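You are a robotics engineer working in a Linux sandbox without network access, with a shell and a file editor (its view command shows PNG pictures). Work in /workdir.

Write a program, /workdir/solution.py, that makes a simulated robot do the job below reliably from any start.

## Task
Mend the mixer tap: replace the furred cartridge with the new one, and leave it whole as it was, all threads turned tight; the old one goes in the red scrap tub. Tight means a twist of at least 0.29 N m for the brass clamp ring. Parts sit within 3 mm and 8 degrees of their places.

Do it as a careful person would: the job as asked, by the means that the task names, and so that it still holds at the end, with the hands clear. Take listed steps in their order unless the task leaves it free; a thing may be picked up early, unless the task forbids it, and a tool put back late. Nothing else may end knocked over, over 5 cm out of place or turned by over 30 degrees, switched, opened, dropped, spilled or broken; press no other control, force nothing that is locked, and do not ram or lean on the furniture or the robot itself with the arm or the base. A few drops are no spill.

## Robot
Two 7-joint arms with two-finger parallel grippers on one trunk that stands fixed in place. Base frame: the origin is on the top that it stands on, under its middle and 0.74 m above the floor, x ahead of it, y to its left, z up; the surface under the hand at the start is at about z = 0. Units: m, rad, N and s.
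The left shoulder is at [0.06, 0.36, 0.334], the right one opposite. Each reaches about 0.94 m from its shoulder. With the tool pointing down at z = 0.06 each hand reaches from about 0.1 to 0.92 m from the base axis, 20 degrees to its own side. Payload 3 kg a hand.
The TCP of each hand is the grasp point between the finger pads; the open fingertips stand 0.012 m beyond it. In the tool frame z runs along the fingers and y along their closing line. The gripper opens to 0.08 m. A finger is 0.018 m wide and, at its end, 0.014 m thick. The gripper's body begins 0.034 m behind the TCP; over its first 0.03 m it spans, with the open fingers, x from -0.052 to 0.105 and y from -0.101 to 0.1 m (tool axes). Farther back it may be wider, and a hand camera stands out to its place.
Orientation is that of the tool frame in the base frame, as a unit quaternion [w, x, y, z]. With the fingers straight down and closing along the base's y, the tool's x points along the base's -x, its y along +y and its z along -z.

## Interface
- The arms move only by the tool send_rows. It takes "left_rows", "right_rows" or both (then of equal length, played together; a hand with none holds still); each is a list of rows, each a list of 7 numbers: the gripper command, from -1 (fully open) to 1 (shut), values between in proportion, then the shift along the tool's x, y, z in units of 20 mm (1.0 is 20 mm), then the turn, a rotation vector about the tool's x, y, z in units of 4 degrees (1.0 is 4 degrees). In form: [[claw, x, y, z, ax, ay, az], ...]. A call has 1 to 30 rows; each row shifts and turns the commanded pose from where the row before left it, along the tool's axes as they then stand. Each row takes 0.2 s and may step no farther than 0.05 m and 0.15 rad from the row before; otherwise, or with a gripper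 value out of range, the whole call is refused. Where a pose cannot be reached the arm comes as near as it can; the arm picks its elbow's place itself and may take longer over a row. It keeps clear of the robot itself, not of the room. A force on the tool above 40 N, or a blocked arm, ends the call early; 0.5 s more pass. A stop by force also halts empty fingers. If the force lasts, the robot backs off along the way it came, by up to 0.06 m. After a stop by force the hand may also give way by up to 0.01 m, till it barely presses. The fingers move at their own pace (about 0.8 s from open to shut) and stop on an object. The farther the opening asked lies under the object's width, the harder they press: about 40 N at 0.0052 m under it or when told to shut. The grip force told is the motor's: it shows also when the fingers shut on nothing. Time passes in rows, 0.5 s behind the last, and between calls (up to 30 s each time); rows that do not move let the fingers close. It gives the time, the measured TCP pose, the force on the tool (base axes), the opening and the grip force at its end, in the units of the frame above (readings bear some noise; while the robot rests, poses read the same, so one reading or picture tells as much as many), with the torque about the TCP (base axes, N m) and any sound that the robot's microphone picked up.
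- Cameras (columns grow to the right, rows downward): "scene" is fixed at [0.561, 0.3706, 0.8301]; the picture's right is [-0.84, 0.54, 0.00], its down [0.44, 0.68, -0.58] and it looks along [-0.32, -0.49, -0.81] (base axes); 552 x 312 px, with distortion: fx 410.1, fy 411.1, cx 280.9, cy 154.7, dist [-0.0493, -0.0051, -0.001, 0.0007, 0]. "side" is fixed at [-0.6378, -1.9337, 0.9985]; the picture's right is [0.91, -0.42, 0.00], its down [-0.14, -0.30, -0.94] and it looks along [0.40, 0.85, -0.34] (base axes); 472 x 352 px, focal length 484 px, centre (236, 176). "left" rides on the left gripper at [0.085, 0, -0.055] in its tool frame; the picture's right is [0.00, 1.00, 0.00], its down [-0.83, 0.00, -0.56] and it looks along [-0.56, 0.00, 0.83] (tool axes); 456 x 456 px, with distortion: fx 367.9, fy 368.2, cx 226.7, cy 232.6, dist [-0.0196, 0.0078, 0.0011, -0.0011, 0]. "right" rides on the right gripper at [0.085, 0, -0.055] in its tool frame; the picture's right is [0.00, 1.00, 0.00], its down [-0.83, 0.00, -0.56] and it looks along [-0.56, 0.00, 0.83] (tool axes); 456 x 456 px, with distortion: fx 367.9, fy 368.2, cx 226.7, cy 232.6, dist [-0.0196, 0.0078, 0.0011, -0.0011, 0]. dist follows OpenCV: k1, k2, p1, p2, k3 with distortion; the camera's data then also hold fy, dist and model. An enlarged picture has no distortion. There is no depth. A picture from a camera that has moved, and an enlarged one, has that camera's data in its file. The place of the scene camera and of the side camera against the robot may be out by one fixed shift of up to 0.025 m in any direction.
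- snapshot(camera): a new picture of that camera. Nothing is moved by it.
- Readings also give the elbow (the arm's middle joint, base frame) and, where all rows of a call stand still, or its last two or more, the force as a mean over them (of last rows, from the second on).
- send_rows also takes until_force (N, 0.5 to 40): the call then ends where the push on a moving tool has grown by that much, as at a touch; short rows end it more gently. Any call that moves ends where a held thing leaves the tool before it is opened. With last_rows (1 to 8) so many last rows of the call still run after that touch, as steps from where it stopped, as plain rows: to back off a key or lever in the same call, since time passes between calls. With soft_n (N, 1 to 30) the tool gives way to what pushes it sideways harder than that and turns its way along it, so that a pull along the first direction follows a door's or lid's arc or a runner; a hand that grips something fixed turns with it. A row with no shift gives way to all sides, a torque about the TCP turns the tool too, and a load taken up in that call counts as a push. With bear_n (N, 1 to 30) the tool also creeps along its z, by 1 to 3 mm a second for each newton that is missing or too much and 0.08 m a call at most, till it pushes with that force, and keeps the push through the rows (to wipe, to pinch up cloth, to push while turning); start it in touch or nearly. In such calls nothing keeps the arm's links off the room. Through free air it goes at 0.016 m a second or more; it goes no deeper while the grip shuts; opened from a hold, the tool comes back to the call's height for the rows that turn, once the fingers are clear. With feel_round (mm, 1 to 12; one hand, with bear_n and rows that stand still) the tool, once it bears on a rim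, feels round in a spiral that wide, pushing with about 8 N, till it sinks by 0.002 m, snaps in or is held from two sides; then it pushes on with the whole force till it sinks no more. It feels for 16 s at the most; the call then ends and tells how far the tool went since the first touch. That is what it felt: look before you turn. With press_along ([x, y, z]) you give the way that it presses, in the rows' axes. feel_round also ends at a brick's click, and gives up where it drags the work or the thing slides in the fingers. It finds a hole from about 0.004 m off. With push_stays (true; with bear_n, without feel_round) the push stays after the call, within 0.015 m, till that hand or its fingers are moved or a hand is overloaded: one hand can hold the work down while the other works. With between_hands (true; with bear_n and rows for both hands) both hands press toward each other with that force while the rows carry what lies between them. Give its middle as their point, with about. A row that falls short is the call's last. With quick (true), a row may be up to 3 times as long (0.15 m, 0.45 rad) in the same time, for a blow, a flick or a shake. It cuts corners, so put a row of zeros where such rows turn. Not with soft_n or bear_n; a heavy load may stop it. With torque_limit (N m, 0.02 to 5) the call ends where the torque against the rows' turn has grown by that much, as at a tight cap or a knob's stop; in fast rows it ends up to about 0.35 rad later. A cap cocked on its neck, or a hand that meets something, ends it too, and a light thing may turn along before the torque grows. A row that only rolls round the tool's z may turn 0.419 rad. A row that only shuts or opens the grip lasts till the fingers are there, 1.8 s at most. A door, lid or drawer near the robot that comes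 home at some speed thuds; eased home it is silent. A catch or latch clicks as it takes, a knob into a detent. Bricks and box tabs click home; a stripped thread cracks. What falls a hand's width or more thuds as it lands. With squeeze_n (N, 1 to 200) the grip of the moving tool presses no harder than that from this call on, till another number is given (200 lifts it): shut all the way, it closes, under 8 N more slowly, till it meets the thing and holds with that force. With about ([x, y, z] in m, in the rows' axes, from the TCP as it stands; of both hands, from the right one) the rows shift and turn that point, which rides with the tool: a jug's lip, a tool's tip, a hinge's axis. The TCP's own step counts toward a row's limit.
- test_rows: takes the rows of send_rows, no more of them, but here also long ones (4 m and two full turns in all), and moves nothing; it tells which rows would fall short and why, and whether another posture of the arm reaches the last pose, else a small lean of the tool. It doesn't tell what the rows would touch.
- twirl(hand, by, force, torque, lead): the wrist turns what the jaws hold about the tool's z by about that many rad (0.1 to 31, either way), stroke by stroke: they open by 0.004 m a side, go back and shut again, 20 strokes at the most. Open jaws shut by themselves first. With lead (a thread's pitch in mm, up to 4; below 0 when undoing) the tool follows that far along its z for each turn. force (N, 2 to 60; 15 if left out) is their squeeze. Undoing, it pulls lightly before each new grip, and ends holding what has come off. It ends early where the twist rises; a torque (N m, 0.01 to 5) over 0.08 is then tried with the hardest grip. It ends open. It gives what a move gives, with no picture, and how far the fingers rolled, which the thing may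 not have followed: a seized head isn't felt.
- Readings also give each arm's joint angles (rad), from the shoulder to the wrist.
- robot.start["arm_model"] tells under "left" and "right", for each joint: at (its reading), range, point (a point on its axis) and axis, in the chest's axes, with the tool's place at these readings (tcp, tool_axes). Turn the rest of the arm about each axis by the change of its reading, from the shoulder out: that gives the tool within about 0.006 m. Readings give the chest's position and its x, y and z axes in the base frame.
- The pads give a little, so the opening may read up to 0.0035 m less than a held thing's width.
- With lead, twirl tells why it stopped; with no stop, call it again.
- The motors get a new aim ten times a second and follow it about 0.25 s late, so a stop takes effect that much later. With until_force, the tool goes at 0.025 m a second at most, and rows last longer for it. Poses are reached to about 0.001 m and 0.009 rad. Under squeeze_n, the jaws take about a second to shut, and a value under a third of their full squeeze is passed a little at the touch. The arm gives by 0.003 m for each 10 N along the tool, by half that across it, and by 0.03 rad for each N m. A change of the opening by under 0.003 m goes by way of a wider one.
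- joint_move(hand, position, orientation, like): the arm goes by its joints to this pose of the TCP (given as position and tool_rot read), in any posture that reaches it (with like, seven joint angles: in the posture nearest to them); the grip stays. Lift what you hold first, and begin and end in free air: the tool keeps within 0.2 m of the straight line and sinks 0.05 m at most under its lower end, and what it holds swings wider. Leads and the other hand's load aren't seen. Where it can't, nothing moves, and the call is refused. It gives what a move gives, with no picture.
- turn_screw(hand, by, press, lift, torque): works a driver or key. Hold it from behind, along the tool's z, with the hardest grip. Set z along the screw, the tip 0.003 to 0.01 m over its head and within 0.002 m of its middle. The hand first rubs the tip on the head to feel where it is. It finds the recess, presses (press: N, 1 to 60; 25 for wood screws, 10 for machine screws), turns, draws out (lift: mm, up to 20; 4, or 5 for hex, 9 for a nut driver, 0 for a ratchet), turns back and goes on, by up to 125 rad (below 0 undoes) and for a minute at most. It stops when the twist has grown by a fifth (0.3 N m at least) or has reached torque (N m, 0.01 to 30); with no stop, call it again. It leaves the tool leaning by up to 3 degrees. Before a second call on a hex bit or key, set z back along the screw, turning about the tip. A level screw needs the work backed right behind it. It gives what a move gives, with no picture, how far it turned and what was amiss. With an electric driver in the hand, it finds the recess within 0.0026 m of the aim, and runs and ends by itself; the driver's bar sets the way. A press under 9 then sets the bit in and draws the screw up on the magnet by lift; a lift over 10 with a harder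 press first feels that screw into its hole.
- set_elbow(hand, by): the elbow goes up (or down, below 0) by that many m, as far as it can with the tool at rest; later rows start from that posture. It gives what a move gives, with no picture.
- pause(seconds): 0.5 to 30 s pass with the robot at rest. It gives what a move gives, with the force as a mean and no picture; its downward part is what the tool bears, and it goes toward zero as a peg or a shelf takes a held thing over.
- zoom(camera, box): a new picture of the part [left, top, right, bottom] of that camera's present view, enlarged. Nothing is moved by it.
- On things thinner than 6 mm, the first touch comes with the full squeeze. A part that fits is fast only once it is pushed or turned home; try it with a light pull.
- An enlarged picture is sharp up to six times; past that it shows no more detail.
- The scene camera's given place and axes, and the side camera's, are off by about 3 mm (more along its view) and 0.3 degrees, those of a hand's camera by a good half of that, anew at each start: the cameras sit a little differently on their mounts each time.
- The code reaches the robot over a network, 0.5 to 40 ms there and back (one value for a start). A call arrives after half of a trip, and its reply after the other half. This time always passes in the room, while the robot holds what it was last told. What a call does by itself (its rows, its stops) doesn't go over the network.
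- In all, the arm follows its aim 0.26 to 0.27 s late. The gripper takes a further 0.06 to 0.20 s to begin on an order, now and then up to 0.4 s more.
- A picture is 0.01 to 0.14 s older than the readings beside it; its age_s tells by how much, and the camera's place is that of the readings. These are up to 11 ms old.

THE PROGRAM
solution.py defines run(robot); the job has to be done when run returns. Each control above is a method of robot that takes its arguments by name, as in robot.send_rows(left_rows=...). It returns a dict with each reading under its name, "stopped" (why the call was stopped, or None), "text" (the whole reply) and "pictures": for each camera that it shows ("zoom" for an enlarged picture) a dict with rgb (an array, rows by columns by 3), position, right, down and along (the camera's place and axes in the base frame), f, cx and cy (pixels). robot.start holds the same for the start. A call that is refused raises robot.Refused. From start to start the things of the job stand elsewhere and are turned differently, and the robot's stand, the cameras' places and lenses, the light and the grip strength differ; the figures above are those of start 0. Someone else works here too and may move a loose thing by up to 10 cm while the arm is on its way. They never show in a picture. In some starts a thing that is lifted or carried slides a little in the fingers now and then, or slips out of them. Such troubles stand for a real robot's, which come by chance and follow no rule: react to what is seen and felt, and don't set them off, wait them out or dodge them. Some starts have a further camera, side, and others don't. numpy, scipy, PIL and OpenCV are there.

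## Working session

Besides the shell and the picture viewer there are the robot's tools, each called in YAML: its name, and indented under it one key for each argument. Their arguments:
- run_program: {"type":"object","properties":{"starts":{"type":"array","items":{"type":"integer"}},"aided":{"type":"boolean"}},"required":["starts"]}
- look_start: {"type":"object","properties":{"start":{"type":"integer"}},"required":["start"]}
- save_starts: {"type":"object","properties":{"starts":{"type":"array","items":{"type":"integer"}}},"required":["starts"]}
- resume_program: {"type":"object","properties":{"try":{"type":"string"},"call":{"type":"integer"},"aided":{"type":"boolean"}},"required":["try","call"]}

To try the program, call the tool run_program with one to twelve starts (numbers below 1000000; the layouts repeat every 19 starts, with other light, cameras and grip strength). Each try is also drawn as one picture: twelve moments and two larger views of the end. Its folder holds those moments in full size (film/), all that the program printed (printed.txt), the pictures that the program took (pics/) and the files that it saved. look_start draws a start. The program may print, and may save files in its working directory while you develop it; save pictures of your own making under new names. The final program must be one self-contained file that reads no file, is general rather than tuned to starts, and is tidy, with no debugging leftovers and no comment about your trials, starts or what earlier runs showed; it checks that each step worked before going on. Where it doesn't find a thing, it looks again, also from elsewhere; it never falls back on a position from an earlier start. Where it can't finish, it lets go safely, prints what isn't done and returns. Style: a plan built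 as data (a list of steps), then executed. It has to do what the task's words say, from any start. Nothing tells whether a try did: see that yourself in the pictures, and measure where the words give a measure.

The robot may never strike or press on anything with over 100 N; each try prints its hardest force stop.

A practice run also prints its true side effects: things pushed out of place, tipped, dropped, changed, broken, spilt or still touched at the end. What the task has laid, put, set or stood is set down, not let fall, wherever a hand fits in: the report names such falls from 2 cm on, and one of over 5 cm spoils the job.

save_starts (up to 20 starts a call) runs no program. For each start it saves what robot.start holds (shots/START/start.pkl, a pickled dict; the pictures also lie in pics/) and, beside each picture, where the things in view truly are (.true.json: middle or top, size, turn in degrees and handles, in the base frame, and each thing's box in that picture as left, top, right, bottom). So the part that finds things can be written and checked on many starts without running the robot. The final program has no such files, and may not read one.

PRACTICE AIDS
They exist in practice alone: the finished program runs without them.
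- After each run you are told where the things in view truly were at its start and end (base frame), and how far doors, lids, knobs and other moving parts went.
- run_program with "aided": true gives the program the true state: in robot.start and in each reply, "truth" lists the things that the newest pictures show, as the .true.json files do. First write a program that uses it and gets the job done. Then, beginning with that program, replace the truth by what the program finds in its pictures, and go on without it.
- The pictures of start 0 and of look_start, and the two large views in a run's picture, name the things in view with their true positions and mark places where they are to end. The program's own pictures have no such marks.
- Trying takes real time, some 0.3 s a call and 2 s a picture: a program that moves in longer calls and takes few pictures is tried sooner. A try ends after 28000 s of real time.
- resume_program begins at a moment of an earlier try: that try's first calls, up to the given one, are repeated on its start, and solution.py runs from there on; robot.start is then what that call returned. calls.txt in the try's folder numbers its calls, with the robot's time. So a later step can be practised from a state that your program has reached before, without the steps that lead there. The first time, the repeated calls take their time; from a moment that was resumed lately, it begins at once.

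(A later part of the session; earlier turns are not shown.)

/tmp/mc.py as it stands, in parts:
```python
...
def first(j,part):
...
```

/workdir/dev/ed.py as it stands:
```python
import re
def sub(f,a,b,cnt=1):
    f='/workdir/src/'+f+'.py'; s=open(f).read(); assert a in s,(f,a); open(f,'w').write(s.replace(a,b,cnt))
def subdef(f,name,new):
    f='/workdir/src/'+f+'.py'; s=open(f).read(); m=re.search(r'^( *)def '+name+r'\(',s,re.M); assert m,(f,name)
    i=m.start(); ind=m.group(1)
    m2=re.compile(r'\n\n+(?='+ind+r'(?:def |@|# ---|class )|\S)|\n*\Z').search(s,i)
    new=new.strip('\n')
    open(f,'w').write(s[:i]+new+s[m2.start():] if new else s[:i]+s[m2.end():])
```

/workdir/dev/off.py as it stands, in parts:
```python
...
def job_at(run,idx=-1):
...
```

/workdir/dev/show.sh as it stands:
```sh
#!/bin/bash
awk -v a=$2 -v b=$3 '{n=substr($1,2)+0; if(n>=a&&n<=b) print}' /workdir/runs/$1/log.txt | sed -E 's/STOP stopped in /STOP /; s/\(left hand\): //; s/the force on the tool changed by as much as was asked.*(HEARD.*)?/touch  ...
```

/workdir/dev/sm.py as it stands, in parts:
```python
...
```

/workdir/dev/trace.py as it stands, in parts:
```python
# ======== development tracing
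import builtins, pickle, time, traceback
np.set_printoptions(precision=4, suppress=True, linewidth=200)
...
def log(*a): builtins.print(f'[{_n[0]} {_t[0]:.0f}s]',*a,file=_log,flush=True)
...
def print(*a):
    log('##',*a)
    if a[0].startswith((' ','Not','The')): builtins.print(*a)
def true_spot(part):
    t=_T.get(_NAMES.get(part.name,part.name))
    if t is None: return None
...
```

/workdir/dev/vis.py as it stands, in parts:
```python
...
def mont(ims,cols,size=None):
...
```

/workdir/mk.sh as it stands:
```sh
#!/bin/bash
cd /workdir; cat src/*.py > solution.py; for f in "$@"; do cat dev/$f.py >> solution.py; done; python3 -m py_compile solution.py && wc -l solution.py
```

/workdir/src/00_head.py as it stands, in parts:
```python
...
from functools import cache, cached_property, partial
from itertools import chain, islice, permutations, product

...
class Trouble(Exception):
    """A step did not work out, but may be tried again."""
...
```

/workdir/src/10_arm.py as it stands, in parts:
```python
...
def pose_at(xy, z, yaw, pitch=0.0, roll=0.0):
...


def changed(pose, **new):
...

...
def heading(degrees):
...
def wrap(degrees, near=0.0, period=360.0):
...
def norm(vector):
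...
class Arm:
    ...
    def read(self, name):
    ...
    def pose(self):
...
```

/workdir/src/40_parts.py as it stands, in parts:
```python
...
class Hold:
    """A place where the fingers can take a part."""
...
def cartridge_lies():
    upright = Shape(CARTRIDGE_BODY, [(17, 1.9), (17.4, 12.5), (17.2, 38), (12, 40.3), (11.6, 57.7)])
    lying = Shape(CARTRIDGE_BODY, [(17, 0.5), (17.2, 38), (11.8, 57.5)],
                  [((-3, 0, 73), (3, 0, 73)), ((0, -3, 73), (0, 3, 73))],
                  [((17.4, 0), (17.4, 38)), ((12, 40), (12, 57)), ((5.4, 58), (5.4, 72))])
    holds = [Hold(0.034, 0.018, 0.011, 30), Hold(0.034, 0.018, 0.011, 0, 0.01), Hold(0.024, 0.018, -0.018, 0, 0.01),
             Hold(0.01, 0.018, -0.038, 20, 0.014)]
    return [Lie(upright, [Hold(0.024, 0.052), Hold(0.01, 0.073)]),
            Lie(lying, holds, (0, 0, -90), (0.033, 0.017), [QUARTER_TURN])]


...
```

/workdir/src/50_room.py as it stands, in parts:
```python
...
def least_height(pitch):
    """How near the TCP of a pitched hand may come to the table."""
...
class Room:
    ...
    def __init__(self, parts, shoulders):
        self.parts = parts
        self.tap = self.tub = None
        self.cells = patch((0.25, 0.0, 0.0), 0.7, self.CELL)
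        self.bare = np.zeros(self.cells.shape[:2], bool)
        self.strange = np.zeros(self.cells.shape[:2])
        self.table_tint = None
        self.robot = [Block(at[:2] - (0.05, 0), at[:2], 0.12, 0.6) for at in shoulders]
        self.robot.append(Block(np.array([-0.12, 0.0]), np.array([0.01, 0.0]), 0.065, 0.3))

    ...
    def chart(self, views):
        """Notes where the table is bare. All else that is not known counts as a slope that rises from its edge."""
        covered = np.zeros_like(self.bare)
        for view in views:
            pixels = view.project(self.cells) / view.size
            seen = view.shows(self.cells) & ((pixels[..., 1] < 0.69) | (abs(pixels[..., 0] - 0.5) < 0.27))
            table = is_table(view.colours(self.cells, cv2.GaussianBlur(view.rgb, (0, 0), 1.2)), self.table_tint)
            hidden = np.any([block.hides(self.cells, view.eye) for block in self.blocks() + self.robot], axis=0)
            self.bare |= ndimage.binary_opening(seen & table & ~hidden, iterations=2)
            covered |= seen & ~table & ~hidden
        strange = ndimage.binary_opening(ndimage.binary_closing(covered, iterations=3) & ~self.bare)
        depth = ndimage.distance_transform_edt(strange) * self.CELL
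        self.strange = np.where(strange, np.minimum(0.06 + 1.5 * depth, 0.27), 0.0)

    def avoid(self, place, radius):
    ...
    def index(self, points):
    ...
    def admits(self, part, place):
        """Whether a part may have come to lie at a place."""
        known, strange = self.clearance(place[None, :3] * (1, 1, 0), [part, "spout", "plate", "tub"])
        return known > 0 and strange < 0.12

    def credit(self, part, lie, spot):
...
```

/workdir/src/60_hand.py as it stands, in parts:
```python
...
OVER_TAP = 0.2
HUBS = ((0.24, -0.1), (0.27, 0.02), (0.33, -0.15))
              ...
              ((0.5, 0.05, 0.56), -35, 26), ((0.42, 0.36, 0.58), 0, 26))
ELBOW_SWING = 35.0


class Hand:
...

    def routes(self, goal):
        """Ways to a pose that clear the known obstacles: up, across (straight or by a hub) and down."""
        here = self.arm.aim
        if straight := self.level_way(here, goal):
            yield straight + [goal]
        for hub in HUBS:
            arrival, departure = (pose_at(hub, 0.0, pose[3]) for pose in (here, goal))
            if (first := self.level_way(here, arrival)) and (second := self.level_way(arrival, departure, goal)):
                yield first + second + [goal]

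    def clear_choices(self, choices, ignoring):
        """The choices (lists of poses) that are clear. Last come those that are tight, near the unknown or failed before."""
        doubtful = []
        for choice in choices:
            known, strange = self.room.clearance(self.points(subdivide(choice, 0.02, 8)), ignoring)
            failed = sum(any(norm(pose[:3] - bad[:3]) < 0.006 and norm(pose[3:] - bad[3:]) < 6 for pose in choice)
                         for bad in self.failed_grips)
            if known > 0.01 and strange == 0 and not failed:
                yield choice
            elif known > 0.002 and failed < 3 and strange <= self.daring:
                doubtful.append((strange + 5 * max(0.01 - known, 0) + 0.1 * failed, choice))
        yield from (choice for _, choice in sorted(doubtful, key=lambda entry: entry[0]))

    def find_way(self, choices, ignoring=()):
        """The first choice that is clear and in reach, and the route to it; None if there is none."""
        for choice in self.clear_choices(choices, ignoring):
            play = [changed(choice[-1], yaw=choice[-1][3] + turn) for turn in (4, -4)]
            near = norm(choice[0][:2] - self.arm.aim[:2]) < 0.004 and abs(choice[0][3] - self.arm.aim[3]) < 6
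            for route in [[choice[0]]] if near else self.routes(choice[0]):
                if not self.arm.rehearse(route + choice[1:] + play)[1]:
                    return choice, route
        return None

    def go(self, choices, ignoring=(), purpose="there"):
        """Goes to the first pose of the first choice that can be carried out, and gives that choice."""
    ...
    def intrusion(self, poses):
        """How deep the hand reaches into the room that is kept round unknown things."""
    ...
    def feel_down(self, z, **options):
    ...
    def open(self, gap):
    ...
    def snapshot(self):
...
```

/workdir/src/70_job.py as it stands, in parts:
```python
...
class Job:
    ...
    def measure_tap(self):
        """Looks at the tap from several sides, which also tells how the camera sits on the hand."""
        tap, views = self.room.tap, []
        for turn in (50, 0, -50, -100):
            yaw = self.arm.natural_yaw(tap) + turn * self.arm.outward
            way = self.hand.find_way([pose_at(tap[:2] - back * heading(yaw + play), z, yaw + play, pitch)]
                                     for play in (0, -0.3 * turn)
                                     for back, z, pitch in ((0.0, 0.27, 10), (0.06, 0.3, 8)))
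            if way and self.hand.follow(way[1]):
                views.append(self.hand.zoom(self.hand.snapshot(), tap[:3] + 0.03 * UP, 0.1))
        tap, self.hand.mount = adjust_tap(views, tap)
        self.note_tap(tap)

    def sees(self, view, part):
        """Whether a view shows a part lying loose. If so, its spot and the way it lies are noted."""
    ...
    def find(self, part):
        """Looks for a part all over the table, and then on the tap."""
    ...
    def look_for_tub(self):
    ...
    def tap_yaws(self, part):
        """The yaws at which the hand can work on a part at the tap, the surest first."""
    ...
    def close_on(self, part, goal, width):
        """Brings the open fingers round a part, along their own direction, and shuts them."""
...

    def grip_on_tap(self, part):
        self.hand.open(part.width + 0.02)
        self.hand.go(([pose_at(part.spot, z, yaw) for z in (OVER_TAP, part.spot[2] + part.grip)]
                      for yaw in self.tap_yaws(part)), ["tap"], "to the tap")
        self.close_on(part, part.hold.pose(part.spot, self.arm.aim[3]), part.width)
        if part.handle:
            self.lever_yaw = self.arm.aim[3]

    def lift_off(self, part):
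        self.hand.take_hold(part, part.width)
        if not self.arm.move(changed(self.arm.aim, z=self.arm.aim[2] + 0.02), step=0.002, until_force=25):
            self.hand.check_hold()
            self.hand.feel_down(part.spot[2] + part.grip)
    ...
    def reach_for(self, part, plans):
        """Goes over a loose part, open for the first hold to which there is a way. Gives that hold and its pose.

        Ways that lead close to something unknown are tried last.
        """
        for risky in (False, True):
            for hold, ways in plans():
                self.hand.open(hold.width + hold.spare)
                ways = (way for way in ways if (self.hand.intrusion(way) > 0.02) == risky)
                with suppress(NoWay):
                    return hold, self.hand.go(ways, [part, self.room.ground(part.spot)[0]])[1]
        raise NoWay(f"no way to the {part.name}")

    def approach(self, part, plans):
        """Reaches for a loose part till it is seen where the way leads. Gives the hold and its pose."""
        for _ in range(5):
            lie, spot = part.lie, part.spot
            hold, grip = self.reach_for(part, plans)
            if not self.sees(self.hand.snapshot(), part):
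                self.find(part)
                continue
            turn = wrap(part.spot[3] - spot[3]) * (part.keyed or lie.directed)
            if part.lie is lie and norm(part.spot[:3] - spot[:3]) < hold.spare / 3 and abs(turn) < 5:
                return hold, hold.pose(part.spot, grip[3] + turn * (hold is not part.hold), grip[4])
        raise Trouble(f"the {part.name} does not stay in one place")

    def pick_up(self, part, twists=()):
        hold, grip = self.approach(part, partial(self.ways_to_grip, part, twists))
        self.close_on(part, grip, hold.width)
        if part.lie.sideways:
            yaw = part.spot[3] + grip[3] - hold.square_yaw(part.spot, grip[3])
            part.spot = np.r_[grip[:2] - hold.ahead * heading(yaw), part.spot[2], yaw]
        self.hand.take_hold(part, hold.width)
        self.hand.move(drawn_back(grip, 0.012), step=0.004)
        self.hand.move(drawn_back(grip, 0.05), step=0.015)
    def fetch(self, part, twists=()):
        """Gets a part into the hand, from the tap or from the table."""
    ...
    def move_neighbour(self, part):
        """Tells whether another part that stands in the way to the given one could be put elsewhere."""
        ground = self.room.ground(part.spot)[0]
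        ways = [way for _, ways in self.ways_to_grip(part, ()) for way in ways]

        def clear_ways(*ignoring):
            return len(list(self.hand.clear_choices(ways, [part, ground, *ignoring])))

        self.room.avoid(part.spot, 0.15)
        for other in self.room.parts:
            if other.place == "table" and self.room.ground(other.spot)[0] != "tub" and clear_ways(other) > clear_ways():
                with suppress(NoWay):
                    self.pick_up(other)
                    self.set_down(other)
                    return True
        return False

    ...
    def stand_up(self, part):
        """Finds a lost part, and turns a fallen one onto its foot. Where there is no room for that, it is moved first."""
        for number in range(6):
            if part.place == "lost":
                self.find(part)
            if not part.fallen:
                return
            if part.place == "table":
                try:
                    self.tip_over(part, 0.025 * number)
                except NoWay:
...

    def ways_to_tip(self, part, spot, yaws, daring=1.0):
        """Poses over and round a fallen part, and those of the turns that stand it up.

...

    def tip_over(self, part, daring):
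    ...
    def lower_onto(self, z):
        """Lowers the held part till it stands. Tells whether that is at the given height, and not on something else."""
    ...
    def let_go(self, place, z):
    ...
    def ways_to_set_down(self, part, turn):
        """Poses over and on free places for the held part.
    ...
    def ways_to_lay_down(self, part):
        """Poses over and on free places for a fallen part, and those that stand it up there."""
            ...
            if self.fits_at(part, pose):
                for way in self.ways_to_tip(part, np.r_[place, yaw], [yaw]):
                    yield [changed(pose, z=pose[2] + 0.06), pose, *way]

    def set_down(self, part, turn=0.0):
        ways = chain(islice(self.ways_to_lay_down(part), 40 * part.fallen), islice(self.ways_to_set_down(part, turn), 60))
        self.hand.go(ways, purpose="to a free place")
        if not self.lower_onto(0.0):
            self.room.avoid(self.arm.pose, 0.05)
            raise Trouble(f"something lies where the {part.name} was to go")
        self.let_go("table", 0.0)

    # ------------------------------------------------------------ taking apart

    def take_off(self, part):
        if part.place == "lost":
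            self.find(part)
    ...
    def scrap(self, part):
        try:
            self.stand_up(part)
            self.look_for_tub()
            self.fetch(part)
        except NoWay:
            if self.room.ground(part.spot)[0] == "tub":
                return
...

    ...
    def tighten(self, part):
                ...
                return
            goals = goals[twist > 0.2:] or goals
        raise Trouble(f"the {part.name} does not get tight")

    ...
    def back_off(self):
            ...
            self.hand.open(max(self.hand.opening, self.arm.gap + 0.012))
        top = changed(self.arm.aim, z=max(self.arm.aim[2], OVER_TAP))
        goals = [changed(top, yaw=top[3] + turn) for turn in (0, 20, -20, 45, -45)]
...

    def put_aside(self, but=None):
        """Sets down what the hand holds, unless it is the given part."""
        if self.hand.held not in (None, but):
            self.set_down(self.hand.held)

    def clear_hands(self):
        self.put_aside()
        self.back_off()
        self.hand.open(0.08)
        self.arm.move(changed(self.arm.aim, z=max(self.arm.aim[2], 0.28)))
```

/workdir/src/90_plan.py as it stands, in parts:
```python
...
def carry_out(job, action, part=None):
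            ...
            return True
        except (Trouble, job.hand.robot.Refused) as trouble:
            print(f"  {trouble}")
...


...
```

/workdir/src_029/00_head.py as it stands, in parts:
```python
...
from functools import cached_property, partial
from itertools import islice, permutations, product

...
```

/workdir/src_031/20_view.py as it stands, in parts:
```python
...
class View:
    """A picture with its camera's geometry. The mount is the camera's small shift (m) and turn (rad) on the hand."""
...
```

```bash
cd /workdir && cp -r src src_034 && python3 - <<'EOF'
exec(open('dev/ed.py').read())
# 1 crash
sub('70_job','goals = goals[twist > 0.2:] or goals','''if twist > 0.2 and len(goals) > 1:
                goals.pop(0)''')
sub('90_plan','except (Trouble, job.hand.robot.Refused) as trouble:','except Exception as trouble:')
# 2 hubs only for the first view of the tap
sub('60_hand','def routes(self, goal):','def routes(self, goal, hubs):')
sub('60_hand','''        for hub in HUBS:
            arrival''','''        for hub in hubs:
            arrival''')
sub('60_hand','def find_way(self, choices, ignoring=()):','def find_way(self, choices, ignoring=(), hubs=HUBS):')
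sub('60_hand','self.routes(choice[0]):','self.routes(choice[0], hubs):')
sub('70_job','''            way = self.hand.find_way([pose_at(tap[:2] - back * heading(yaw + play), z, yaw + play, pitch)]
                                     for play in (0, -0.3 * turn)
                                     for back, z, pitch in ((0.0, 0.27, 10), (0.06, 0.3, 8)))
''','''            poses = [[pose_at(tap[:2] - back * heading(yaw + play), z, yaw + play, pitch)]
                     for play in (0, -0.3 * turn) for back, z, pitch in ((0.0, 0.27, 10), (0.06, 0.3, 8))]
            way = self.hand.find_way(poses, hubs=() if views else HUBS)
''')
# 3 more play at the tap
subdef('70_job','grip_on_tap','''
    def grip_on_tap(self, part):
        def ways():
            for play, yaw in product((8, 0), self.tap_yaws(part)):
                grips = [part.hold.pose(part.spot, yaw + turn) for turn in (play, -play, 0)]
                yield [pose_at(part.spot, OVER_TAP, yaw), *grips]

        self.hand.open(part.width + 0.02)
        self.close_on(part, self.hand.go(ways(), ["tap"], "to the tap")[-1], part.width)
        if part.handle:
            self.lever_yaw = self.arm.aim[3]
''')
# 4 fallen parts
subdef('70_job','set_down','''
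    def set_down(self, part, turn=0.0):
        """Sets the held part down on bare table; a fallen one where there is room to stand it up, if that can be."""
        try:
            self.hand.go(islice(self.ways_to_lay_down(part), 40 * part.fallen))
        except NoWay:
            self.hand.go(islice(self.ways_to_set_down(part, turn), 60), purpose="to a free place")
        if not self.lower_onto(0.0):
            self.room.avoid(self.arm.pose, 0.05)
            raise Trouble(f"something lies where the {part.name} was to go")
        self.let_go("table", 0.0)
''')
sub('70_job','for way in self.ways_to_tip(part, np.r_[place, yaw], [yaw]):','for way in self.ways_to_tip(part, np.r_[place, yaw], [yaw], 0.12):')
sub('70_job','def ways_to_tip(self, part, spot, yaws, daring=1.0):','def ways_to_tip(self, part, spot, yaws, daring):')
sub('70_job','for number in range(6):\n            if part.place == "lost":','for daring in (SLIGHT, 0.15, 0.15, 0.15):\n            if part.place == "lost":')
sub('70_job','self.tip_over(part, 0.025 * number)','self.tip_over(part, daring)')
sub('70_job','(self.hand.intrusion(way) > 0.02)','(self.hand.intrusion(way) > SLIGHT)')
sub('60_hand','ELBOW_SWING = 35.0\n','ELBOW_SWING = 35.0\nSLIGHT = 0.02       # an intrusion into the room round unknown things that hardly matters\n')
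sub('60_hand','if known > 0.01 and strange == 0 and not failed:','if known > 0.01 and strange <= min(SLIGHT, self.daring) and not failed:')
sub('40_parts','Hold(0.034, 0.018, 0.011, 30)','Hold(0.034, 0.018, 0.011, 15)')
sub('70_job','''        try:
            self.stand_up(part)
            self.look_for_tub()
            self.fetch(part)
        except NoWay:''','''        if part.place == "lost":
            self.find(part)
        try:
            self.look_for_tub()
            self.fetch(part)
        except NoWay:''')
sub('00_head','from itertools import chain, islice,','from itertools import islice,')
# 5 admits
sub('50_room','''        self.strange = np.zeros(self.cells.shape[:2])
''','''        self.from_bare = np.zeros(self.cells.shape[:2])
        self.strange = np.zeros(self.cells.shape[:2])
''')
sub('50_room','''        strange = ndimage.binary_opening(ndimage.binary_closing''','''        self.from_bare = ndimage.distance_transform_edt(~self.bare) * self.CELL
        strange = ndimage.binary_opening(ndimage.binary_closing''')
sub('50_room','''        return known > 0 and strange < 0.12
''','''        charted = self.from_bare[self.index(place)] < 0.1 or norm(place[:2] - self.tap[:2]) < 0.25
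        return known > 0 and strange < 0.12 and charted
''')
sub('70_job','top = changed(self.arm.aim, z=max(self.arm.aim[2], OVER_TAP))','top = changed(self.arm.aim, z=max(self.arm.aim[2], OVER_TAP), roll=0.0)')
# 6 approach
subdef('70_job','approach','''
    def approach(self, part, plans):
        """Reaches for a loose part till it is seen where the way leads. Gives the hold and its pose.

        A part that is hidden from there is taken on trust, once it has been seen from elsewhere to lie still.
        """
        trusted = False
        for _ in range(4):
            lie, spot = part.lie, part.spot
            hold, grip = self.reach_for(part, plans)
            if not (seen := self.sees(self.hand.snapshot(), part) or trusted):
                self.find(part)
            turn = wrap(part.spot[3] - spot[3]) * (part.keyed or lie.directed)
            still = part.lie is lie and norm(part.spot[:3] - spot[:3]) < hold.spare / 3 and abs(turn) < 5
            if seen and still:
                return hold, hold.pose(part.spot, grip[3] + turn * (hold is not part.hold), grip[4])
            if part.place != "table":
                break
            trusted = still
        raise Trouble(f"the {part.name} does not stay in one place")
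''')
# letting go
subdef('70_job','put_aside','''
    def put_aside(self, but=None):
        """Sets down what the hand holds, unless it is the given part; right below, if there is no way to a free place."""
        if self.hand.held not in (None, but):
            try:
                self.set_down(self.hand.held)
            except NoWay:
                self.hand.feel_down(least_height(self.arm.aim[4]), step=0.004)
                self.let_go("lost", 0.0)
''')
s=open('dev/trace.py').read()
s=s.replace("    log('##',*a)\n","    log('##',*a)\n    e=sys.exc_info()[1]\n    if e is not None and not isinstance(e,Trouble) and type(e).__name__!='Refused': log(traceback.format_exc()); builtins.print('CRASH',repr(e))\n").replace('import builtins, pickle,','import builtins, sys, pickle,')
open('dev/trace.py','w').write(s)
EOF
./mk.sh trace inj; cat dev/vis.py dev/ld.py | head -60
```

```text
2072 solution.py
import sys; sys.path.insert(0,'/workdir/dev'); from ld import *; G=load(); globals().update(G)
from PIL import Image
np.set_printoptions(precision=2,suppress=True,linewidth=170)
PARTS={p.name:p for p in make_parts().values()}
def tspot(r,name):
    t=r['tr'].get({'lever':'mixer lever'}.get(name,name))
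    if t is None: return None
    yaw=t['yaw']-90; c=np.array(t['centre'][:2])
    if name=='lever': c=c-0.0335*heading(yaw)
    if 'cartridge' in name: c=c-0.0015*heading(yaw)
    return np.r_[c,t['foot_top_z'][0],yaw]
def draw(view,shape,turn,origin,hidden=None,sc=1,col=(0,255,0)):
    im=cv2.resize(view.rgb.astype(np.uint8),None,fx=sc,fy=sc,interpolation=cv2.INTER_CUBIC); P=shape.edges((view.eye-origin)@turn)[0]@turn.T+origin
    for u in (view.project(P)+0.5)*sc-0.5: cv2.circle(im,tuple(np.int32(np.round(u*16))),12,col,-1,cv2.LINE_AA,4)
    return im
def mont(ims,cols,size=None):
    if size: ims=[cv2.resize(i,(size,size),interpolation=cv2.INTER_AREA) for i in ims]
    ims=ims+[0*ims[0]]*(-len(ims)%cols)
    Image.fromarray(np.vstack([np.hstack(ims[k:k+cols]) for k in range(0,len(ims),cols)])).save('/tmp/m.png')
import pickle,glob,os
def load(*names):
    src=''.join(open(f).read() for f in sorted(glob.glob('/workdir/src/*.py')))
    g={'__name__':'sol'}; import sys,types
    m=types.ModuleType('sol'); sys.modules['sol']=m; exec(compile(src,'sol','exec'),m.__dict__); return m.__dict__
def d14(s): return pickle.load(open(f'/workdir/runs/014_start{s}/data.pkl','rb'))
S14=(0,1,2,4,5,11,12,17)
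import cv2,numpy as np
def pics(path):
    out=[]
    with open(f'/workdir/runs/{path}/pics.pkl','rb') as f:
        while True:
            try: r=pickle.load(f)
            except EOFError: return out
            r['pic']['rgb']=cv2.imdecode(r['pic']['rgb'],1); r['run']=path; r['tr']={t['name']:t for t in r['truth'] or []}; out.append(r)
```

run_program:
  starts: [30,42,4,33]
  aided: true

```text
start 30: the program ran to its end; ended at 759 s after 605 calls; force stops 0; side effects: none; picture: runs/035_start30/film.png
truly, at the start (base frame, m): new cartridge middle [0.113, 0.078, 0.036], turned -152.0 degrees; chrome dome middle [0.01, -0.15, 0.12], turned 90.0 degrees; mixer lever middle [0.044, -0.15, 0.155], turned 90.0 degrees; red scrap tub top [0.295, 0.01, 0.004], turned -84.0 degrees; red scrap tub middle [0.295, 0.01, 0.02], turned 96.0 degrees
truly, at the end (base frame, m): new cartridge middle [0.012, -0.15, 0.117], turned 90.0 degrees; chrome dome middle [0.01, -0.15, 0.12], turned 88.0 degrees; mixer lever middle [0.044, -0.15, 0.155], turned 90.0 degrees; furred cartridge middle [0.297, 0.008, 0.04], turned 61.0 degrees; red scrap tub top [0.295, 0.01, 0.004], turned -84.0 degrees; leaflet middle [-0.2, -0.142, 0.133], turned 78.0 degrees; red scrap tub middle [0.295, 0.01, 0.02], turned 96.0 degrees
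  SLIP MADE furred cartridge
  the furred cartridge has left the fingers
  SLIP MADE new cartridge
  the new cartridge has left the fingers
  the new cartridge has to be taken anew
  tightened to 0.42 N m
The tap is mended.

start 42: the program ran to its end; ended at 723 s after 617 calls; force stops 0; side effects: none; picture: runs/035_start42/film.png
truly, at the start (base frame, m): new cartridge middle [0.123, -0.122, 0.036], turned 133.0 degrees; chrome dome middle [0.01, -0.2, 0.12], turned 90.0 degrees; mixer lever middle [0.044, -0.2, 0.155], turned 90.0 degrees; red scrap tub top [0.295, -0.04, 0.004], turned -84.0 degrees
truly, at the end (base frame, m): new cartridge middle [0.011, -0.2, 0.117], turned 91.0 degrees; chrome dome middle [0.01, -0.2, 0.12], turned 88.0 degrees; mixer lever middle [0.044, -0.2, 0.155], turned 90.0 degrees; furred cartridge middle [0.302, -0.042, 0.04], turned 96.0 degrees; red scrap tub top [0.3, -0.039, 0.004], turned -81.0 degrees; leaflet middle [-0.238, -0.164, 0.133], turned 90.0 degrees; red scrap tub middle [0.3, -0.039, 0.02], turned 99.0 degrees
  SLIP MADE lever
  the lever has left the fingers
  SLIP MADE brass clamp ring
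  the brass clamp ring has left the fingers
  tightened to 0.40 N m
  the lever has to be taken anew
The tap is mended.

start 4: the program ran to its end; ended at 908 s after 845 calls; force stops 0; side effects: none; picture: runs/035_start4/film.png
truly, at the start (base frame, m): new cartridge middle [0.123, -0.122, 0.036], turned 133.0 degrees; chrome dome middle [0.01, -0.2, 0.12], turned 90.0 degrees; mixer lever middle [0.044, -0.2, 0.155], turned 90.0 degrees; red scrap tub top [0.295, -0.04, 0.004], turned -84.0 degrees; red scrap tub middle [0.295, -0.04, 0.02], turned 96.0 degrees
truly, at the end (base frame, m): new cartridge middle [0.011, -0.2, 0.117], turned 90.0 degrees; chrome dome middle [0.01, -0.2, 0.12], turned 83.0 degrees; mixer lever middle [0.043, -0.201, 0.155], turned 89.0 degrees; furred cartridge middle [0.297, -0.039, 0.04], turned 95.0 degrees; red scrap tub top [0.297, -0.039, 0.004], turned -84.0 degrees; leaflet middle [-0.238, -0.164, 0.133], turned 90.0 degrees; red scrap tub middle [0.297, -0.039, 0.02], turned 96.0 degrees
  SLIP MADE lever
  the lever has left the fingers
  SLIP MADE red stop ring
  the red stop ring has left the fingers
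  tightened to 0.42 N m
The tap is mended.

start 33: the program ran to its end; ended at 669 s after 561 calls; force stops 0; side effects: mixer furred was dropped, not set down; picture: runs/035_start33/film.png
truly, at the start (base frame, m): new cartridge middle [0.263, -0.238, 0.036], turned -141.0 degrees; chrome dome middle [0.34, 0.0, 0.12], turned -90.0 degrees; mixer lever middle [0.306, 0.0, 0.155], turned -90.0 degrees; red scrap tub top [0.055, -0.16, 0.004], turned 96.0 degrees; leaflet middle [0.556, 0.099, 0.133], turned -99.0 degrees
truly, at the end (base frame, m): new cartridge middle [0.263, -0.238, 0.036], turned -141.0 degrees; red stop ring middle [0.366, -0.147, 0.005], turned -104.0 degrees; brass clamp ring middle [0.42, 0.241, 0.008], turned -25.0 degrees; chrome dome middle [0.228, -0.07, 0.017], turned -113.0 degrees; mixer lever middle [0.355, 0.182, 0.017], turned -132.0 degrees; furred cartridge middle [0.194, -0.106, 0.018], turned -161.0 degrees; red scrap tub top [0.052, -0.161, 0.004], turned 97.0 degrees; little shampoo bottle middle [0.431, 0.587, 0.036], turned -100.0 degrees
  SLIP MADE red stop ring
  the red stop ring has left the fingers
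  SLIP MADE furred cartridge
  the furred cartridge has left the fingers
  the furred cartridge is nowhere to be seen
  the furred cartridge is nowhere to be seen
  the fingers did not find the furred cartridge
  the fingers did not find the furred cartridge
  the fingers did not find the furred cartridge
  the fingers did not find the furred cartridge
  the fingers did not find the furred cartridge
Not done: put the furred cartridge in the scrap tub; look at the new cartridge; fit the new cartridge; set the brass clamp ring on its thread; tighten the brass clamp ring; fit the red stop ring; fit the chrome dome; fit the lever; take the hand away
```

```bash
cd /workdir; python3 dev/sm.py 035 -v | tail -40; grep -n "SLIP MADE furred" runs/035_start33/log.txt
```

```text
== 035_start4
   [73 50s] ## SLIP MADE lever
   [74 52s] ## the lever has left the fingers
   [141 176s] ## SLIP MADE red stop ring
   [142 177s] ## the red stop ring has left the fingers
   [586 660s] ## tightened to 0.42 N m
   [796 826s] MOVED mixer lever [0.323, -0.29, 0.012] -> [0.334, -0.297, 0.048] 153.0 tilt 98
   [797 830s] MOVED mixer lever [0.334, -0.297, 0.048] -> [0.335, -0.296, 0.025] 153.0 tilt 98
   [798 831s] MOVED mixer lever [0.335, -0.296, 0.025] -> [0.334, -0.3, 0.017] 65.0 tilt 90
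   [801 838s] MOVED mixer lever [0.335, -0.296, 0.017] -> [0.334, -0.296, 0.054] -16.0 tilt 41
   [802 842s] MOVED mixer lever [0.334, -0.296, 0.054] -> [0.335, -0.296, 0.026] -16.0 tilt 41
   [803 844s] MOVED mixer lever [0.335, -0.296, 0.026] -> [0.332, -0.298, 0.015] -7.0 tilt 43
   [804 849s] MOVED mixer lever [0.332, -0.298, 0.015] -> [0.321, -0.289, 0.017] -10.0 tilt 0
   times 0 2 25 107 155 185 318 358 361 401 444 665 707 749 903 845 908s | tests failed 163
== 035_start30
   [190 264s] ## SLIP MADE furred cartridge
   [191 265s] ## the furred cartridge has left the fingers
   [270 346s] ## SLIP MADE new cartridge
   [271 348s] ## the new cartridge has left the fingers
   [311 392s] ## the new cartridge has to be taken anew
   [497 616s] ## tightened to 0.42 N m
   times 0 2 30 61 92 121 237 309 312 434 477 622 660 705 754 605 759s | tests failed 14
== 035_start33
   [89 110s] ## SLIP MADE red stop ring
   [90 111s] ## the red stop ring has left the fingers
   [209 265s] MOVED chrome dome [0.201, -0.081, 0.017] -> [0.228, -0.07, 0.017] -113.0 tilt 0
   [210 266s] ## SLIP MADE furred cartridge
   [211 267s] ## the furred cartridge has left the fingers
   [245 320s] ## the furred cartridge is nowhere to be seen
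   [383 472s] ## the fingers did not find the furred cartridge
   [561 669s] ## Not done: put the furred cartridge in the scrap tub; look at the new cartridge; fit the new cartridge; set the brass clamp ring on its t
   times 0 2 29 61 90 121 239 561 669s | tests failed 101
== 035_start42
   [76 59s] ## SLIP MADE lever
   [77 61s] ## the lever has left the fingers
   [208 250s] ## SLIP MADE brass clamp ring
   [209 251s] ## the brass clamp ring has left the fingers
   [471 522s] ## tightened to 0.40 N m
   [578 667s] ## the lever has to be taken anew
   times 0 2 29 67 104 134 256 295 298 339 388 528 568 609 718 617 723s | tests failed 81
193:[210 266s] ##   SLIP MADE furred cartridge
```

```bash
cd /workdir && dev/show.sh 035_start33 200 420 230 | grep -v "test:" | grep -v find_tub | grep -v "send 2 " | head -90
```

```text
[201 254s] send 8 {'until_force': 4} [0.3387 0.0003 0.135 ] [-52.2 -0.2 -0.2] F [-0.3, 0.1, 0.1] T 0.0 gap 0.0444 
[202 255s] send 1 [0.3394 0.0008 0.1336] [-52.1 -0.2 -0.1] F [0.5, 0.5, -0.5] T 0.02 gap 0.0444 
[203 256s] send 1 [0.3401 0.0007 0.1334] [-52.2 -0.2 -0.1] F [-0.1, 0.0, 0.4] T -0.02 gap 0.0444 
[204 257s] send 1 fingers [0.34 0.0007 0.1333] [-52.2 0.1 0.5] F [0.02, 0.05, -0.04] T 0.03 gap 0.0229 ('gf', 32.0) 
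[205 260s] send 10 {'until_force': 25} [ 0.3393 -0.0004 0.1535] [-52.2 0.1 0.5] F [-0.5, 0.4, 0.2] T 0.01 gap 0.0229 
[206 261s] send 3 [ 0.3401 -0.0004 0.1652] [-52.2 0.1 0.5] F [0.2, -0.7, -0.4] T 0.0 gap 0.0229 
[207 262s] send 3 [ 0.3405 -0.0002 0.2006] [-52.1 0.1 0.5] F [0.8, -0.1, -0.8] T 0.02 gap 0.0229 
[209 265s] MOVED chrome dome [0.201, -0.081, 0.017] -> [0.228, -0.07, 0.017] -113.0 tilt 0
[209 265s] send 10 [ 0.054 -0.1604 0.2005] [-90.6 0.4 0.4] F [0.5, -0.4, -0.1] T -0.04 gap 0.0378 HEARD thud q[ 0.4 0.3 1.2 2.3 -0.4 0.8 0.3] 
[210 266s] send 1 fingers [ 0.0536 -0.1605 0.2007] [-90.6 0.2 -0. ] F [-0.02, -0.17, 0.17] T -0.01 gap 0.0001 ('gf', 24.8) 
[210 266s] ## SLIP MADE furred cartridge
[211 267s] send 4 [ 0.0536 -0.1605 0.2007] [-90.6 0.2 -0. ] F [0.03, -0.04, 0.0] T 0.02 gap 0.0001 
[211 267s] ## the furred cartridge has left the fingers
[212 268s] send 1 fingers [ 0.0536 -0.1605 0.2006] [-90.6 0.2 -0. ] F [0.03, -0.16, 0.51] T 0.03 gap 0.024 
[214 270s] send 6 [ 0.0537 -0.1719 0.279 ] [-90.8 16.9 -0.3] F [-0.3, -0.5, -0.1] T -0.02 gap 0.024 q[ 0.5 0.4 1.2 1.9 -0.3 1.4 0.3] 
[219 277s] send 22 [ 0.0407 -0.165 0.3391] [-150. 18. 1.7] F [-1.1, 0.9, 0.2] T 0.03 gap 0.024 q[ 0.3 0.2 1.5 2. -0.5 1.4 -0.7] 
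[222 282s] join 0 [0.3643 0.085 0.491 ] [-45.1 28. -0.1] F [0.8, 0.0, 0.3] T -0.01 gap 0.024 q[-0.9 0.5 2. 1.7 -0.3 2.1 0.3] 
[225 287s] join 0 [ 0.2196 -0.1314 0.4919] [-80.2 26.3 0.1] F [0.3, -0.3, 0.3] T -0.02 gap 0.024 q[ 0.3 0.5 1.3 1.3 -0.4 2.1 0.2] 
[228 292s] join 0 [ 0.2988 -0.2116 0.434 ] [-70.2 24.1 -0.1] F [-0.5, -0.5, -0.7] T 0.0 gap 0.024 q[ 0.8 0.7 0.8 0.9 -0.4 2.1 0.2] 
[231 297s] join 0 [0.5418 0.0196 0.4722] [-34.9 26.1 0.1] F [-0.3, -0.2, 0.2] T 0.01 gap 0.024 q[ 0.2 0.7 0.9 0.9 -0.4 2.2 0.2] 
[234 298s] recognise furred cartridge at [ 0.3123 -0.0116] score 0.24 lie 0 [ 0.3278 -0.0017 0.012 -218.4569] was [ 0.0536 -0.1608 0. -218.4569] true [0.194, -0.106, 0.018] (array([ 0.194, -0.106, -0.005, -251. ]), 90)
[235 298s] recognise furred cartridge at [ 0.5208 -0.1016] score 0.2 lie 1 [ 0.5272 -0.1009 0. -361.5513] was [ 0.0536 -0.1608 0. -218.4569] true [0.194, -0.106, 0.018] (array([ 0.194, -0.106, -0.005, -251. ]), 90)
[236 307s] join 0 [0.4718 0.3599 0.4925] [-0.6 26. -0.4] F [-0.1, -0.2, 0.4] T -0.01 gap 0.024 q[-1.7 0.5 2. 1.8 -0.3 2. 0.4] 
[239 308s] recognise furred cartridge at [0.4357 0.5817] score 0.36 lie 0 [ 0.4334 0.5818 0. -218.4569] was [ 0.0536 -0.1608 0. -218.4569] true [0.194, -0.106, 0.018] (array([ 0.194, -0.106, -0.005, -251. ]), 90)
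[241 315s] send 11 [ 0.3403 -0.0007 0.4909] [-52.2 0.1 0.1] F [0.4, 0.1, -0.1] T 0.01 gap 0.024 q[-1.4 0.4 2.4 2. -0.3 1.5 0.2] 
[242 319s] send 12 [0.3407 0.0023 0.1998] [-52.2 0.1 0.1] F [-0.3, 0.4, -0.5] T 0.01 gap 0.024 q[-1.2 0.1 2.1 2.5 -0.2 0.7 0.1] 
[245 320s] measure_on_tap furred cartridge rise -6.5 seen 0.76 true (array([ 0.194, -0.106, -0.005, -251. ]), 90)
[245 320s] ## the furred cartridge is nowhere to be seen
[246 322s] send 1 fingers [0.3407 0.0023 0.1998] [-52.2 0.1 0.1] F [0.07, -0.27, 0.07] T 0.01 gap 0.0359 
[260 326s] send 13 [ 0.06 -0.1721 0.2778] [-60.6 18.9 0.2] F [0.5, 0.4, 0.1] T 0.01 gap 0.0359 q[-1. -0.2 2.4 1.9 0.3 1.3 0.3] 
[263 330s] join 0 [ 0.0592 -0.1715 0.2795] [-60.8 18.8 0. ] F [0.2, 0.3, 0.0] T 0.0 gap 0.0359 q[ 0.3 0.6 1.4 1.9 -0.4 1.4 0.8] 
[267 337s] send 30 [ 0.0933 -0.1241 0.3424] [-150.7 14.9 0.1] F [0.2, -0.2, 0.4] T -0.01 gap 0.0359 q[-0. 0.7 1.9 2.1 -0.8 1.6 -0.5] 
[271 343s] join 0 [0.365 0.0856 0.4905] [-45. 28. -0.1] F [0.4, -0.7, 0.1] T -0.01 gap 0.0359 q[-0.9 0.5 2. 1.7 -0.3 2.1 0.3] 
[274 348s] join 0 [ 0.2193 -0.131 0.4923] [-80.1 26.2 0.1] F [0.2, -0.9, -0.8] T 0.01 gap 0.0359 q[ 0.3 0.5 1.3 1.3 -0.4 2.1 0.2] 
[277 352s] join 0 [ 0.2983 -0.2115 0.4346] [-70.2 24.1 -0.3] F [-0.5, -0.4, 0.6] T -0.01 gap 0.0359 q[ 0.8 0.7 0.8 0.9 -0.4 2.1 0.2] 
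[280 353s] recognise furred cartridge at [0.3505 0.0276] score 0.27 lie 0 [ 0.3485 0.0109 0.012 -218.4569] was [ 0.0536 -0.1608 0. -218.4569] true [0.194, -0.106, 0.018] (array([ 0.194, -0.106, -0.005, -251. ]), 90)
[281 358s] join 0 [0.5424 0.0205 0.4725] [-35. 25.9 -0.1] F [0.7, -0.3, 0.6] T 0.0 gap 0.0359 q[ 0.2 0.7 0.8 0.9 -0.4 2.2 0.2] 
[284 359s] recognise furred cartridge at [ 0.3134 -0.012 ] score 0.28 lie 0 [ 0.3272 -0.0022 0.012 -218.4569] was [ 0.0536 -0.1608 0. -218.4569] true [0.194, -0.106, 0.018] (array([ 0.194, -0.106, -0.005, -251. ]), 90)
[285 359s] recognise furred cartridge at [ 0.5204 -0.1005] score 0.24 lie 1 [ 0.5278 -0.0961 0. -361.4458] was [ 0.0536 -0.1608 0. -218.4569] true [0.194, -0.106, 0.018] (array([ 0.194, -0.106, -0.005, -251. ]), 90)
[286 368s] join 0 [0.4718 0.3598 0.4924] [-0.2 25.9 -0.1] F [0.6, 0.8, 0.3] T -0.03 gap 0.0359 q[-1.7 0.5 2. 1.8 -0.3 2. 0.4] 
[289 369s] recognise furred cartridge at [0.436 0.5819] score 0.39 lie 0 [ 0.4372 0.5822 0. -218.4569] was [ 0.0536 -0.1608 0. -218.4569] true [0.194, -0.106, 0.018] (array([ 0.194, -0.106, -0.005, -251. ]), 90)
[291 374s] send 11 [ 0.3382 -0.0007 0.4946] [-52.2 0.1 0.2] F [-0.8, -0.5, 0.6] T 0.03 gap 0.0359 q[-1.4 0.4 2.5 2. -0.3 1.5 0.2] 
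[292 378s] send 12 [ 0.3401 -0.0007 0.1993] [-52.1 0. 0. ] F [-0.2, 0.3, 0.4] T 0.01 gap 0.0359 q[-1.2 0.1 2.1 2.5 -0.1 0.7 0.1] 
[295 378s] measure_on_tap furred cartridge rise -7.1 seen 0.69 true (array([ 0.194, -0.106, -0.005, -251. ]), 90)
[295 378s] ## the furred cartridge is nowhere to be seen
[296 380s] send 1 fingers [ 0.3399 -0.0006 0.1994] [-52.1 0. 0. ] F [0.15, 0.39, 0.14] T 0.0 gap 0.048 
[310 384s] send 13 [ 0.0592 -0.1696 0.2788] [-60.7 18.9 0.1] F [1.1, 0.6, 0.0] T 0.01 gap 0.048 q[-0.9 -0.2 2.4 1.9 0.3 1.3 0.3] 
[313 388s] join 0 [ 0.0594 -0.1713 0.2793] [-60.6 19.2 0.1] F [-0.1, 0.4, 0.1] T 0.05 gap 0.048 q[ 0.3 0.6 1.4 1.9 -0.4 1.4 0.8] 
[317 395s] send 30 [ 0.0928 -0.1261 0.34 ] [-150.6 15. -0.1] F [-0.6, 0.2, -0.3] T 0.03 gap 0.048 q[-0. 0.7 1.8 2.1 -0.8 1.5 -0.5] 
[321 401s] join 0 [0.3642 0.0858 0.4903] [-44.8 28.1 0.1] F [-0.5, -0.4, -0.2] T 0.0 gap 0.048 q[-0.9 0.5 2. 1.8 -0.3 2.1 0.4] 
[324 406s] join 0 [ 0.2189 -0.1309 0.4922] [-79.7 26.3 0.1] F [0.2, 0.0, -0.7] T 0.01 gap 0.048 q[ 0.3 0.5 1.3 1.3 -0.4 2.1 0.2] 
[327 410s] join 0 [ 0.2987 -0.2114 0.4338] [-70.1 23.9 -0.3] F [-0.3, -0.3, -0.4] T 0.01 gap 0.048 q[ 0.7 0.7 0.8 0.9 -0.4 2.1 0.2] 
[330 411s] recognise furred cartridge at [0.3513 0.0322] score 0.24 lie 0 [ 0.3432 0.0125 0.012 -218.4569] was [ 0.0536 -0.1608 0. -218.4569] true [0.194, -0.106, 0.018] (array([ 0.194, -0.106, -0.005, -251. ]), 90)
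[331 417s] join 0 [0.5423 0.0205 0.4722] [-35. 26.1 -0.1] F [-0.4, -1.1, -0.6] T -0.01 gap 0.048 q[ 0.2 0.7 0.8 0.9 -0.4 2.2 0.2] 
[334 418s] recognise furred cartridge at [ 0.3132 -0.0111] score 0.24 lie 0 [ 0.3191 -0.0142 0.012 -218.4569] was [ 0.0536 -0.1608 0. -218.4569] true [0.194, -0.106, 0.018] (array([ 0.194, -0.106, -0.005, -251. ]), 90)
[335 418s] recognise furred cartridge at [ 0.5202 -0.1011] score 0.21 lie 1 [ 0.5271 -0.1005 0. -364.2569] was [ 0.0536 -0.1608 0. -218.4569] true [0.194, -0.106, 0.018] (array([ 0.194, -0.106, -0.005, -251. ]), 90)
[336 425s] join 0 [0.4719 0.3598 0.4924] [-0.2 26. -0.2] F [0.0, -0.3, -0.4] T -0.02 gap 0.048 q[-1.7 0.5 2. 1.8 -0.3 2. 0.4] 
[339 426s] recognise furred cartridge at [0.4358 0.5822] score 0.36 lie 0 [ 0.4334 0.5818 0. -218.4569] was [ 0.0536 -0.1608 0. -218.4569] true [0.194, -0.106, 0.018] (array([ 0.194, -0.106, -0.005, -251. ]), 90)
[353 434s] send 20 [ 0.0621 -0.1741 0.4928] [-60.5 19.2 0.1] F [0.4, -0.2, -0.3] T 0.01 gap 0.048 q[-1. -0.2 2.4 1.4 0.2 1.9 0.4] 
[354 437s] send 9 [ 0.0623 -0.1698 0.2785] [-60.6 19.3 0.1] F [-0.4, 0.3, 0.4] T -0.04 gap 0.048 q[-0.9 -0.2 2.4 1.9 0.3 1.4 0.3] 
[357 438s] send 1 fingers [ 0.0622 -0.1699 0.2789] [-60.5 19.2 -0. ] F [-0.05, 0.06, 0.4] T 0.0 gap 0.048 
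[358 442s] join 0 [ 0.0616 -0.1716 0.279 ] [-60.4 18.9 -0.1] F [0.8, 0.4, 0.5] T 0.05 gap 0.048 q[ 0.3 0.6 1.4 1.9 -0.4 1.4 0.8] 
[360 447s] send 25 [0.4365 0.5809 0.279 ] [30.6 -0. 0.1] F [-0.2, 0.0, 0.5] T 0.02 gap 0.048 q[-2.1 1.3 1.9 2.4 -1.2 1.6 0.9] 
[361 449s] send 6 [0.4332 0.5826 0.1436] [30.6 0.1 0. ] F [-0.1, -0.2, 1.0] T 0.01 gap 0.048 q[-2.1 1.4 1.6 2.5 -1.4 1.4 0.9] 
[364 450s] recognise furred cartridge at [0.4417 0.5839] score 0.31 lie 0 [ 0.443 0.5847 0. -218.4569] was [ 0.4334 0.5818 0. -218.4569] true [0.194, -0.106, 0.018] (array([ 0.194, -0.106, -0.005, -251. ]), 90)
[366 454s] send 7 [0.4443 0.5867 0.2801] [30.5 19.1 -0.3] F [-0.1, -0.5, 0.1] T -0.02 gap 0.048 q[-1.9 1.2 1.8 2.1 -0.9 1.8 0.8] 
[369 454s] recognise furred cartridge at [0.4385 0.582 ] score 0.36 lie 0 [ 0.4381 0.5802 0. -218.4569] was [ 0.4334 0.5818 0. -218.4569] true [0.194, -0.106, 0.018] (array([ 0.194, -0.106, -0.005, -251. ]), 90)
[370 457s] send 1 fingers [0.4442 0.587 0.2801] [30.5 18.9 -0.2] F [-0.06, 0.05, -0.15] T -0.01 gap 0.048 
[371 460s] join 0 [0.4441 0.5878 0.2796] [31.1 19. 0. ] F [-0.6, -0.1, 0.4] T 0.02 gap 0.048 q[-2.1 0.6 1.7 2.2 -0.5 1.4 0.4] 
[373 461s] send 3 [0.4379 0.5797 0.28 ] [30.1 -0.3 0.1] F [-0.4, -0.3, 0.0] T -0.02 gap 0.048 
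[374 462s] send 6 [0.4386 0.5805 0.1442] [30. -0.1 -0. ] F [-0.3, -0.2, 0.0] T -0.01 gap 0.048 q[-2.1 0.5 1.5 2.5 -0.8 0.7 0.6] 
[377 463s] recognise furred cartridge at [0.442 0.584] score 0.31 lie 0 [ 0.4357 0.5831 0. -218.4569] was [ 0.4381 0.5802 0. -218.4569] true [0.194, -0.106, 0.018] (array([ 0.194, -0.106, -0.005, -251. ]), 90)
[378 466s] send 3 [0.4373 0.5834 0.0913] [30.1 0. -0.1] F [-0.3, -0.2, 0.3] T -0.01 gap 0.048 
[379 467s] send 1 [0.4345 0.5828 0.0914] [30.1 0. 0. ] F [-0.6, 0.4, 0.5] T -0.01 gap 0.048 
[380 468s] send 1 [0.435 0.5836 0.0904] [30.1 0. -0.1] F [-1.1, -0.3, -0.4] T -0.01 gap 0.048 
[381 470s] send 8 {'until_force': 4} [0.4358 0.583 0.0535] [30.1 0. -0.1] F [0.2, 0.3, -0.8] T -0.03 gap 0.048 
[382 470s] send 1 [0.4357 0.5832 0.0519] [30.1 0. -0.1] F [0.3, -0.4, -0.2] T 0.0 gap 0.048 
[383 472s] send 1 fingers [0.4358 0.5832 0.0519] [30.1 0. 0. ] F [-0.27, -0.3, 0.11] T -0.01 gap 0.0288 ('gf', 32.2) 
[383 472s] ## the fingers did not find the furred cartridge
[384 472s] send 1 fingers [0.4358 0.5832 0.0519] [30.1 0. 0. ] F [-0.11, 0.28, 0.16] T 0.01 gap 0.0478 
[386 479s] send 30 {'until_force': 20} [0.4359 0.5832 0.1986] [30.1 0. 0. ] F [-0.3, -0.2, 0.6] T 0.01 gap 0.0478 
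[388 481s] send 6 [0.4455 0.5895 0.2788] [30.9 18.8 0.1] F [0.4, -0.2, 0.5] T 0.02 gap 0.0478 q[-2.1 0.5 1.7 2.2 -0.4 1.4 0.4] 
[391 482s] recognise furred cartridge at [0.4374 0.5829] score 0.37 lie 0 [ 0.4376 0.5821 0. -218.4569] was [ 0.4357 0.5831 0. -218.4569] true [0.194, -0.106, 0.018] (array([ 0.194, -0.106, -0.005, -251. ]), 90)
[405 490s] send 25 [ 0.0596 -0.1745 0.2793] [-60.7 18.9 0.1] F [-0.3, -0.3, -0.2] T -0.03 gap 0.0478 q[-0.9 -0.2 2.4 1.9 0.3 1.4 0.3] 
[408 492s] send 1 fingers [ 0.0603 -0.1748 0.2792] [-60.7 18.8 0.1] F [0.2, -0.14, 0.01] T -0.01 gap 0.0478 
[409 495s] join 0 [ 0.059 -0.1725 0.2789] [-60.6 19.1 0.1] F [0.0, -0.9, -0.2] T -0.01 gap 0.0478 q[ 0.3 0.6 1.4 1.9 -0.4 1.4 0.8] 
[411 500s] send 25 [0.4388 0.5828 0.2788] [20.4 0.4 -0.2] F [0.0, -0.6, -0.1] T -0.02 gap 0.0478 q[-2.1 1.4 1.9 2.4 -1.2 1.7 0.7] 
[412 502s] send 6 [0.4375 0.5811 0.1435] [20.4 0.2 0. ] F [0.0, -0.1, 0.4] T -0.04 gap 0.0478 q[-2.1 1.4 1.6 2.5 -1.5 1.5 0.7] 
[415 503s] recognise furred cartridge at [0.4405 0.5843] score 0.33 lie 0 [ 0.4352 0.5843 0. -218.4569] was [ 0.4376 0.5821 0. -218.4569] true [0.194, -0.106, 0.018] (array([ 0.194, -0.106, -0.005, -251. ]), 90)
[416 506s] send 3 [0.435 0.5834 0.0921] [20.4 0.2 0. ] F [-0.2, -0.5, 0.1] T 0.02 gap 0.0478 
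```

```bash
cd /workdir && cat >> dev/off.py <<'EOF'
def charted(run,idx=-1):
    j,P,T=job_at(run,idx); first=[]
    for r in P:
        if r['tap'] is not None and abs(r['mount']).sum()>0: break
        if r['kind']=='snapshot' and r['pose'][2]>0.4: first.append(View(r['pic']))
    q=next(r for r in P if abs(r['mount']).sum()>0); keep={p.name:(p.place,p.spot) for p in j.parts.values()}
    for p in j.parts.values(): p.place,p.spot=q['spots'][p.name]
    j.room.chart(first)
    for p in j.parts.values(): p.place,p.spot=keep[p.name]
    return j,P,T
EOF
cat > /tmp/c.py <<'EOF'
exec(open('dev/off.py').read())
ims=[]
for run,pt in (('035_start33',(0.436,0.58)),('034_start36',(0.70,-0.09)),('034_start39',(0.063,-0.047)),('035_start4',(0.3,0))):
    j,P,T=charted(run); r=j.room
    im=np.zeros(r.bare.shape+(3,),np.uint8); im[r.bare]=(0,150,0); im[...,0]=np.clip(r.strange*900,0,255); im[...,2]=(r.from_bare>0.05)*90+(r.from_bare>0.1)*90
    for p in (pt,r.tap[:2],r.tub[:2]):
        i=r.index(np.array(p)); cv2.circle(im,(int(i[1]),int(i[0])),3,(255,255,255),-1)
    i=r.index(np.array(pt)); print(run,r.tap,r.from_bare[i],r.strange[i])
    ims.append(np.ascontiguousarray(im[::-1,::-1]))
mont(ims,2,450)
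EOF
python3 /tmp/c.py
```

```text
035_start33 [   0.34    0.      0.   -180.02] 0.05656854249492381 0.0
034_start36 [   0.29    0.15   -0.   -179.97] 0.09219544457292887 0.10802343178074636
034_start39 [ 0.06 -0.2  -0.   -0.  ] 0.007071067811865476 0.0
035_start4 [ 0.01 -0.2  -0.    0.24] 0.04031128874149275 0.0
```

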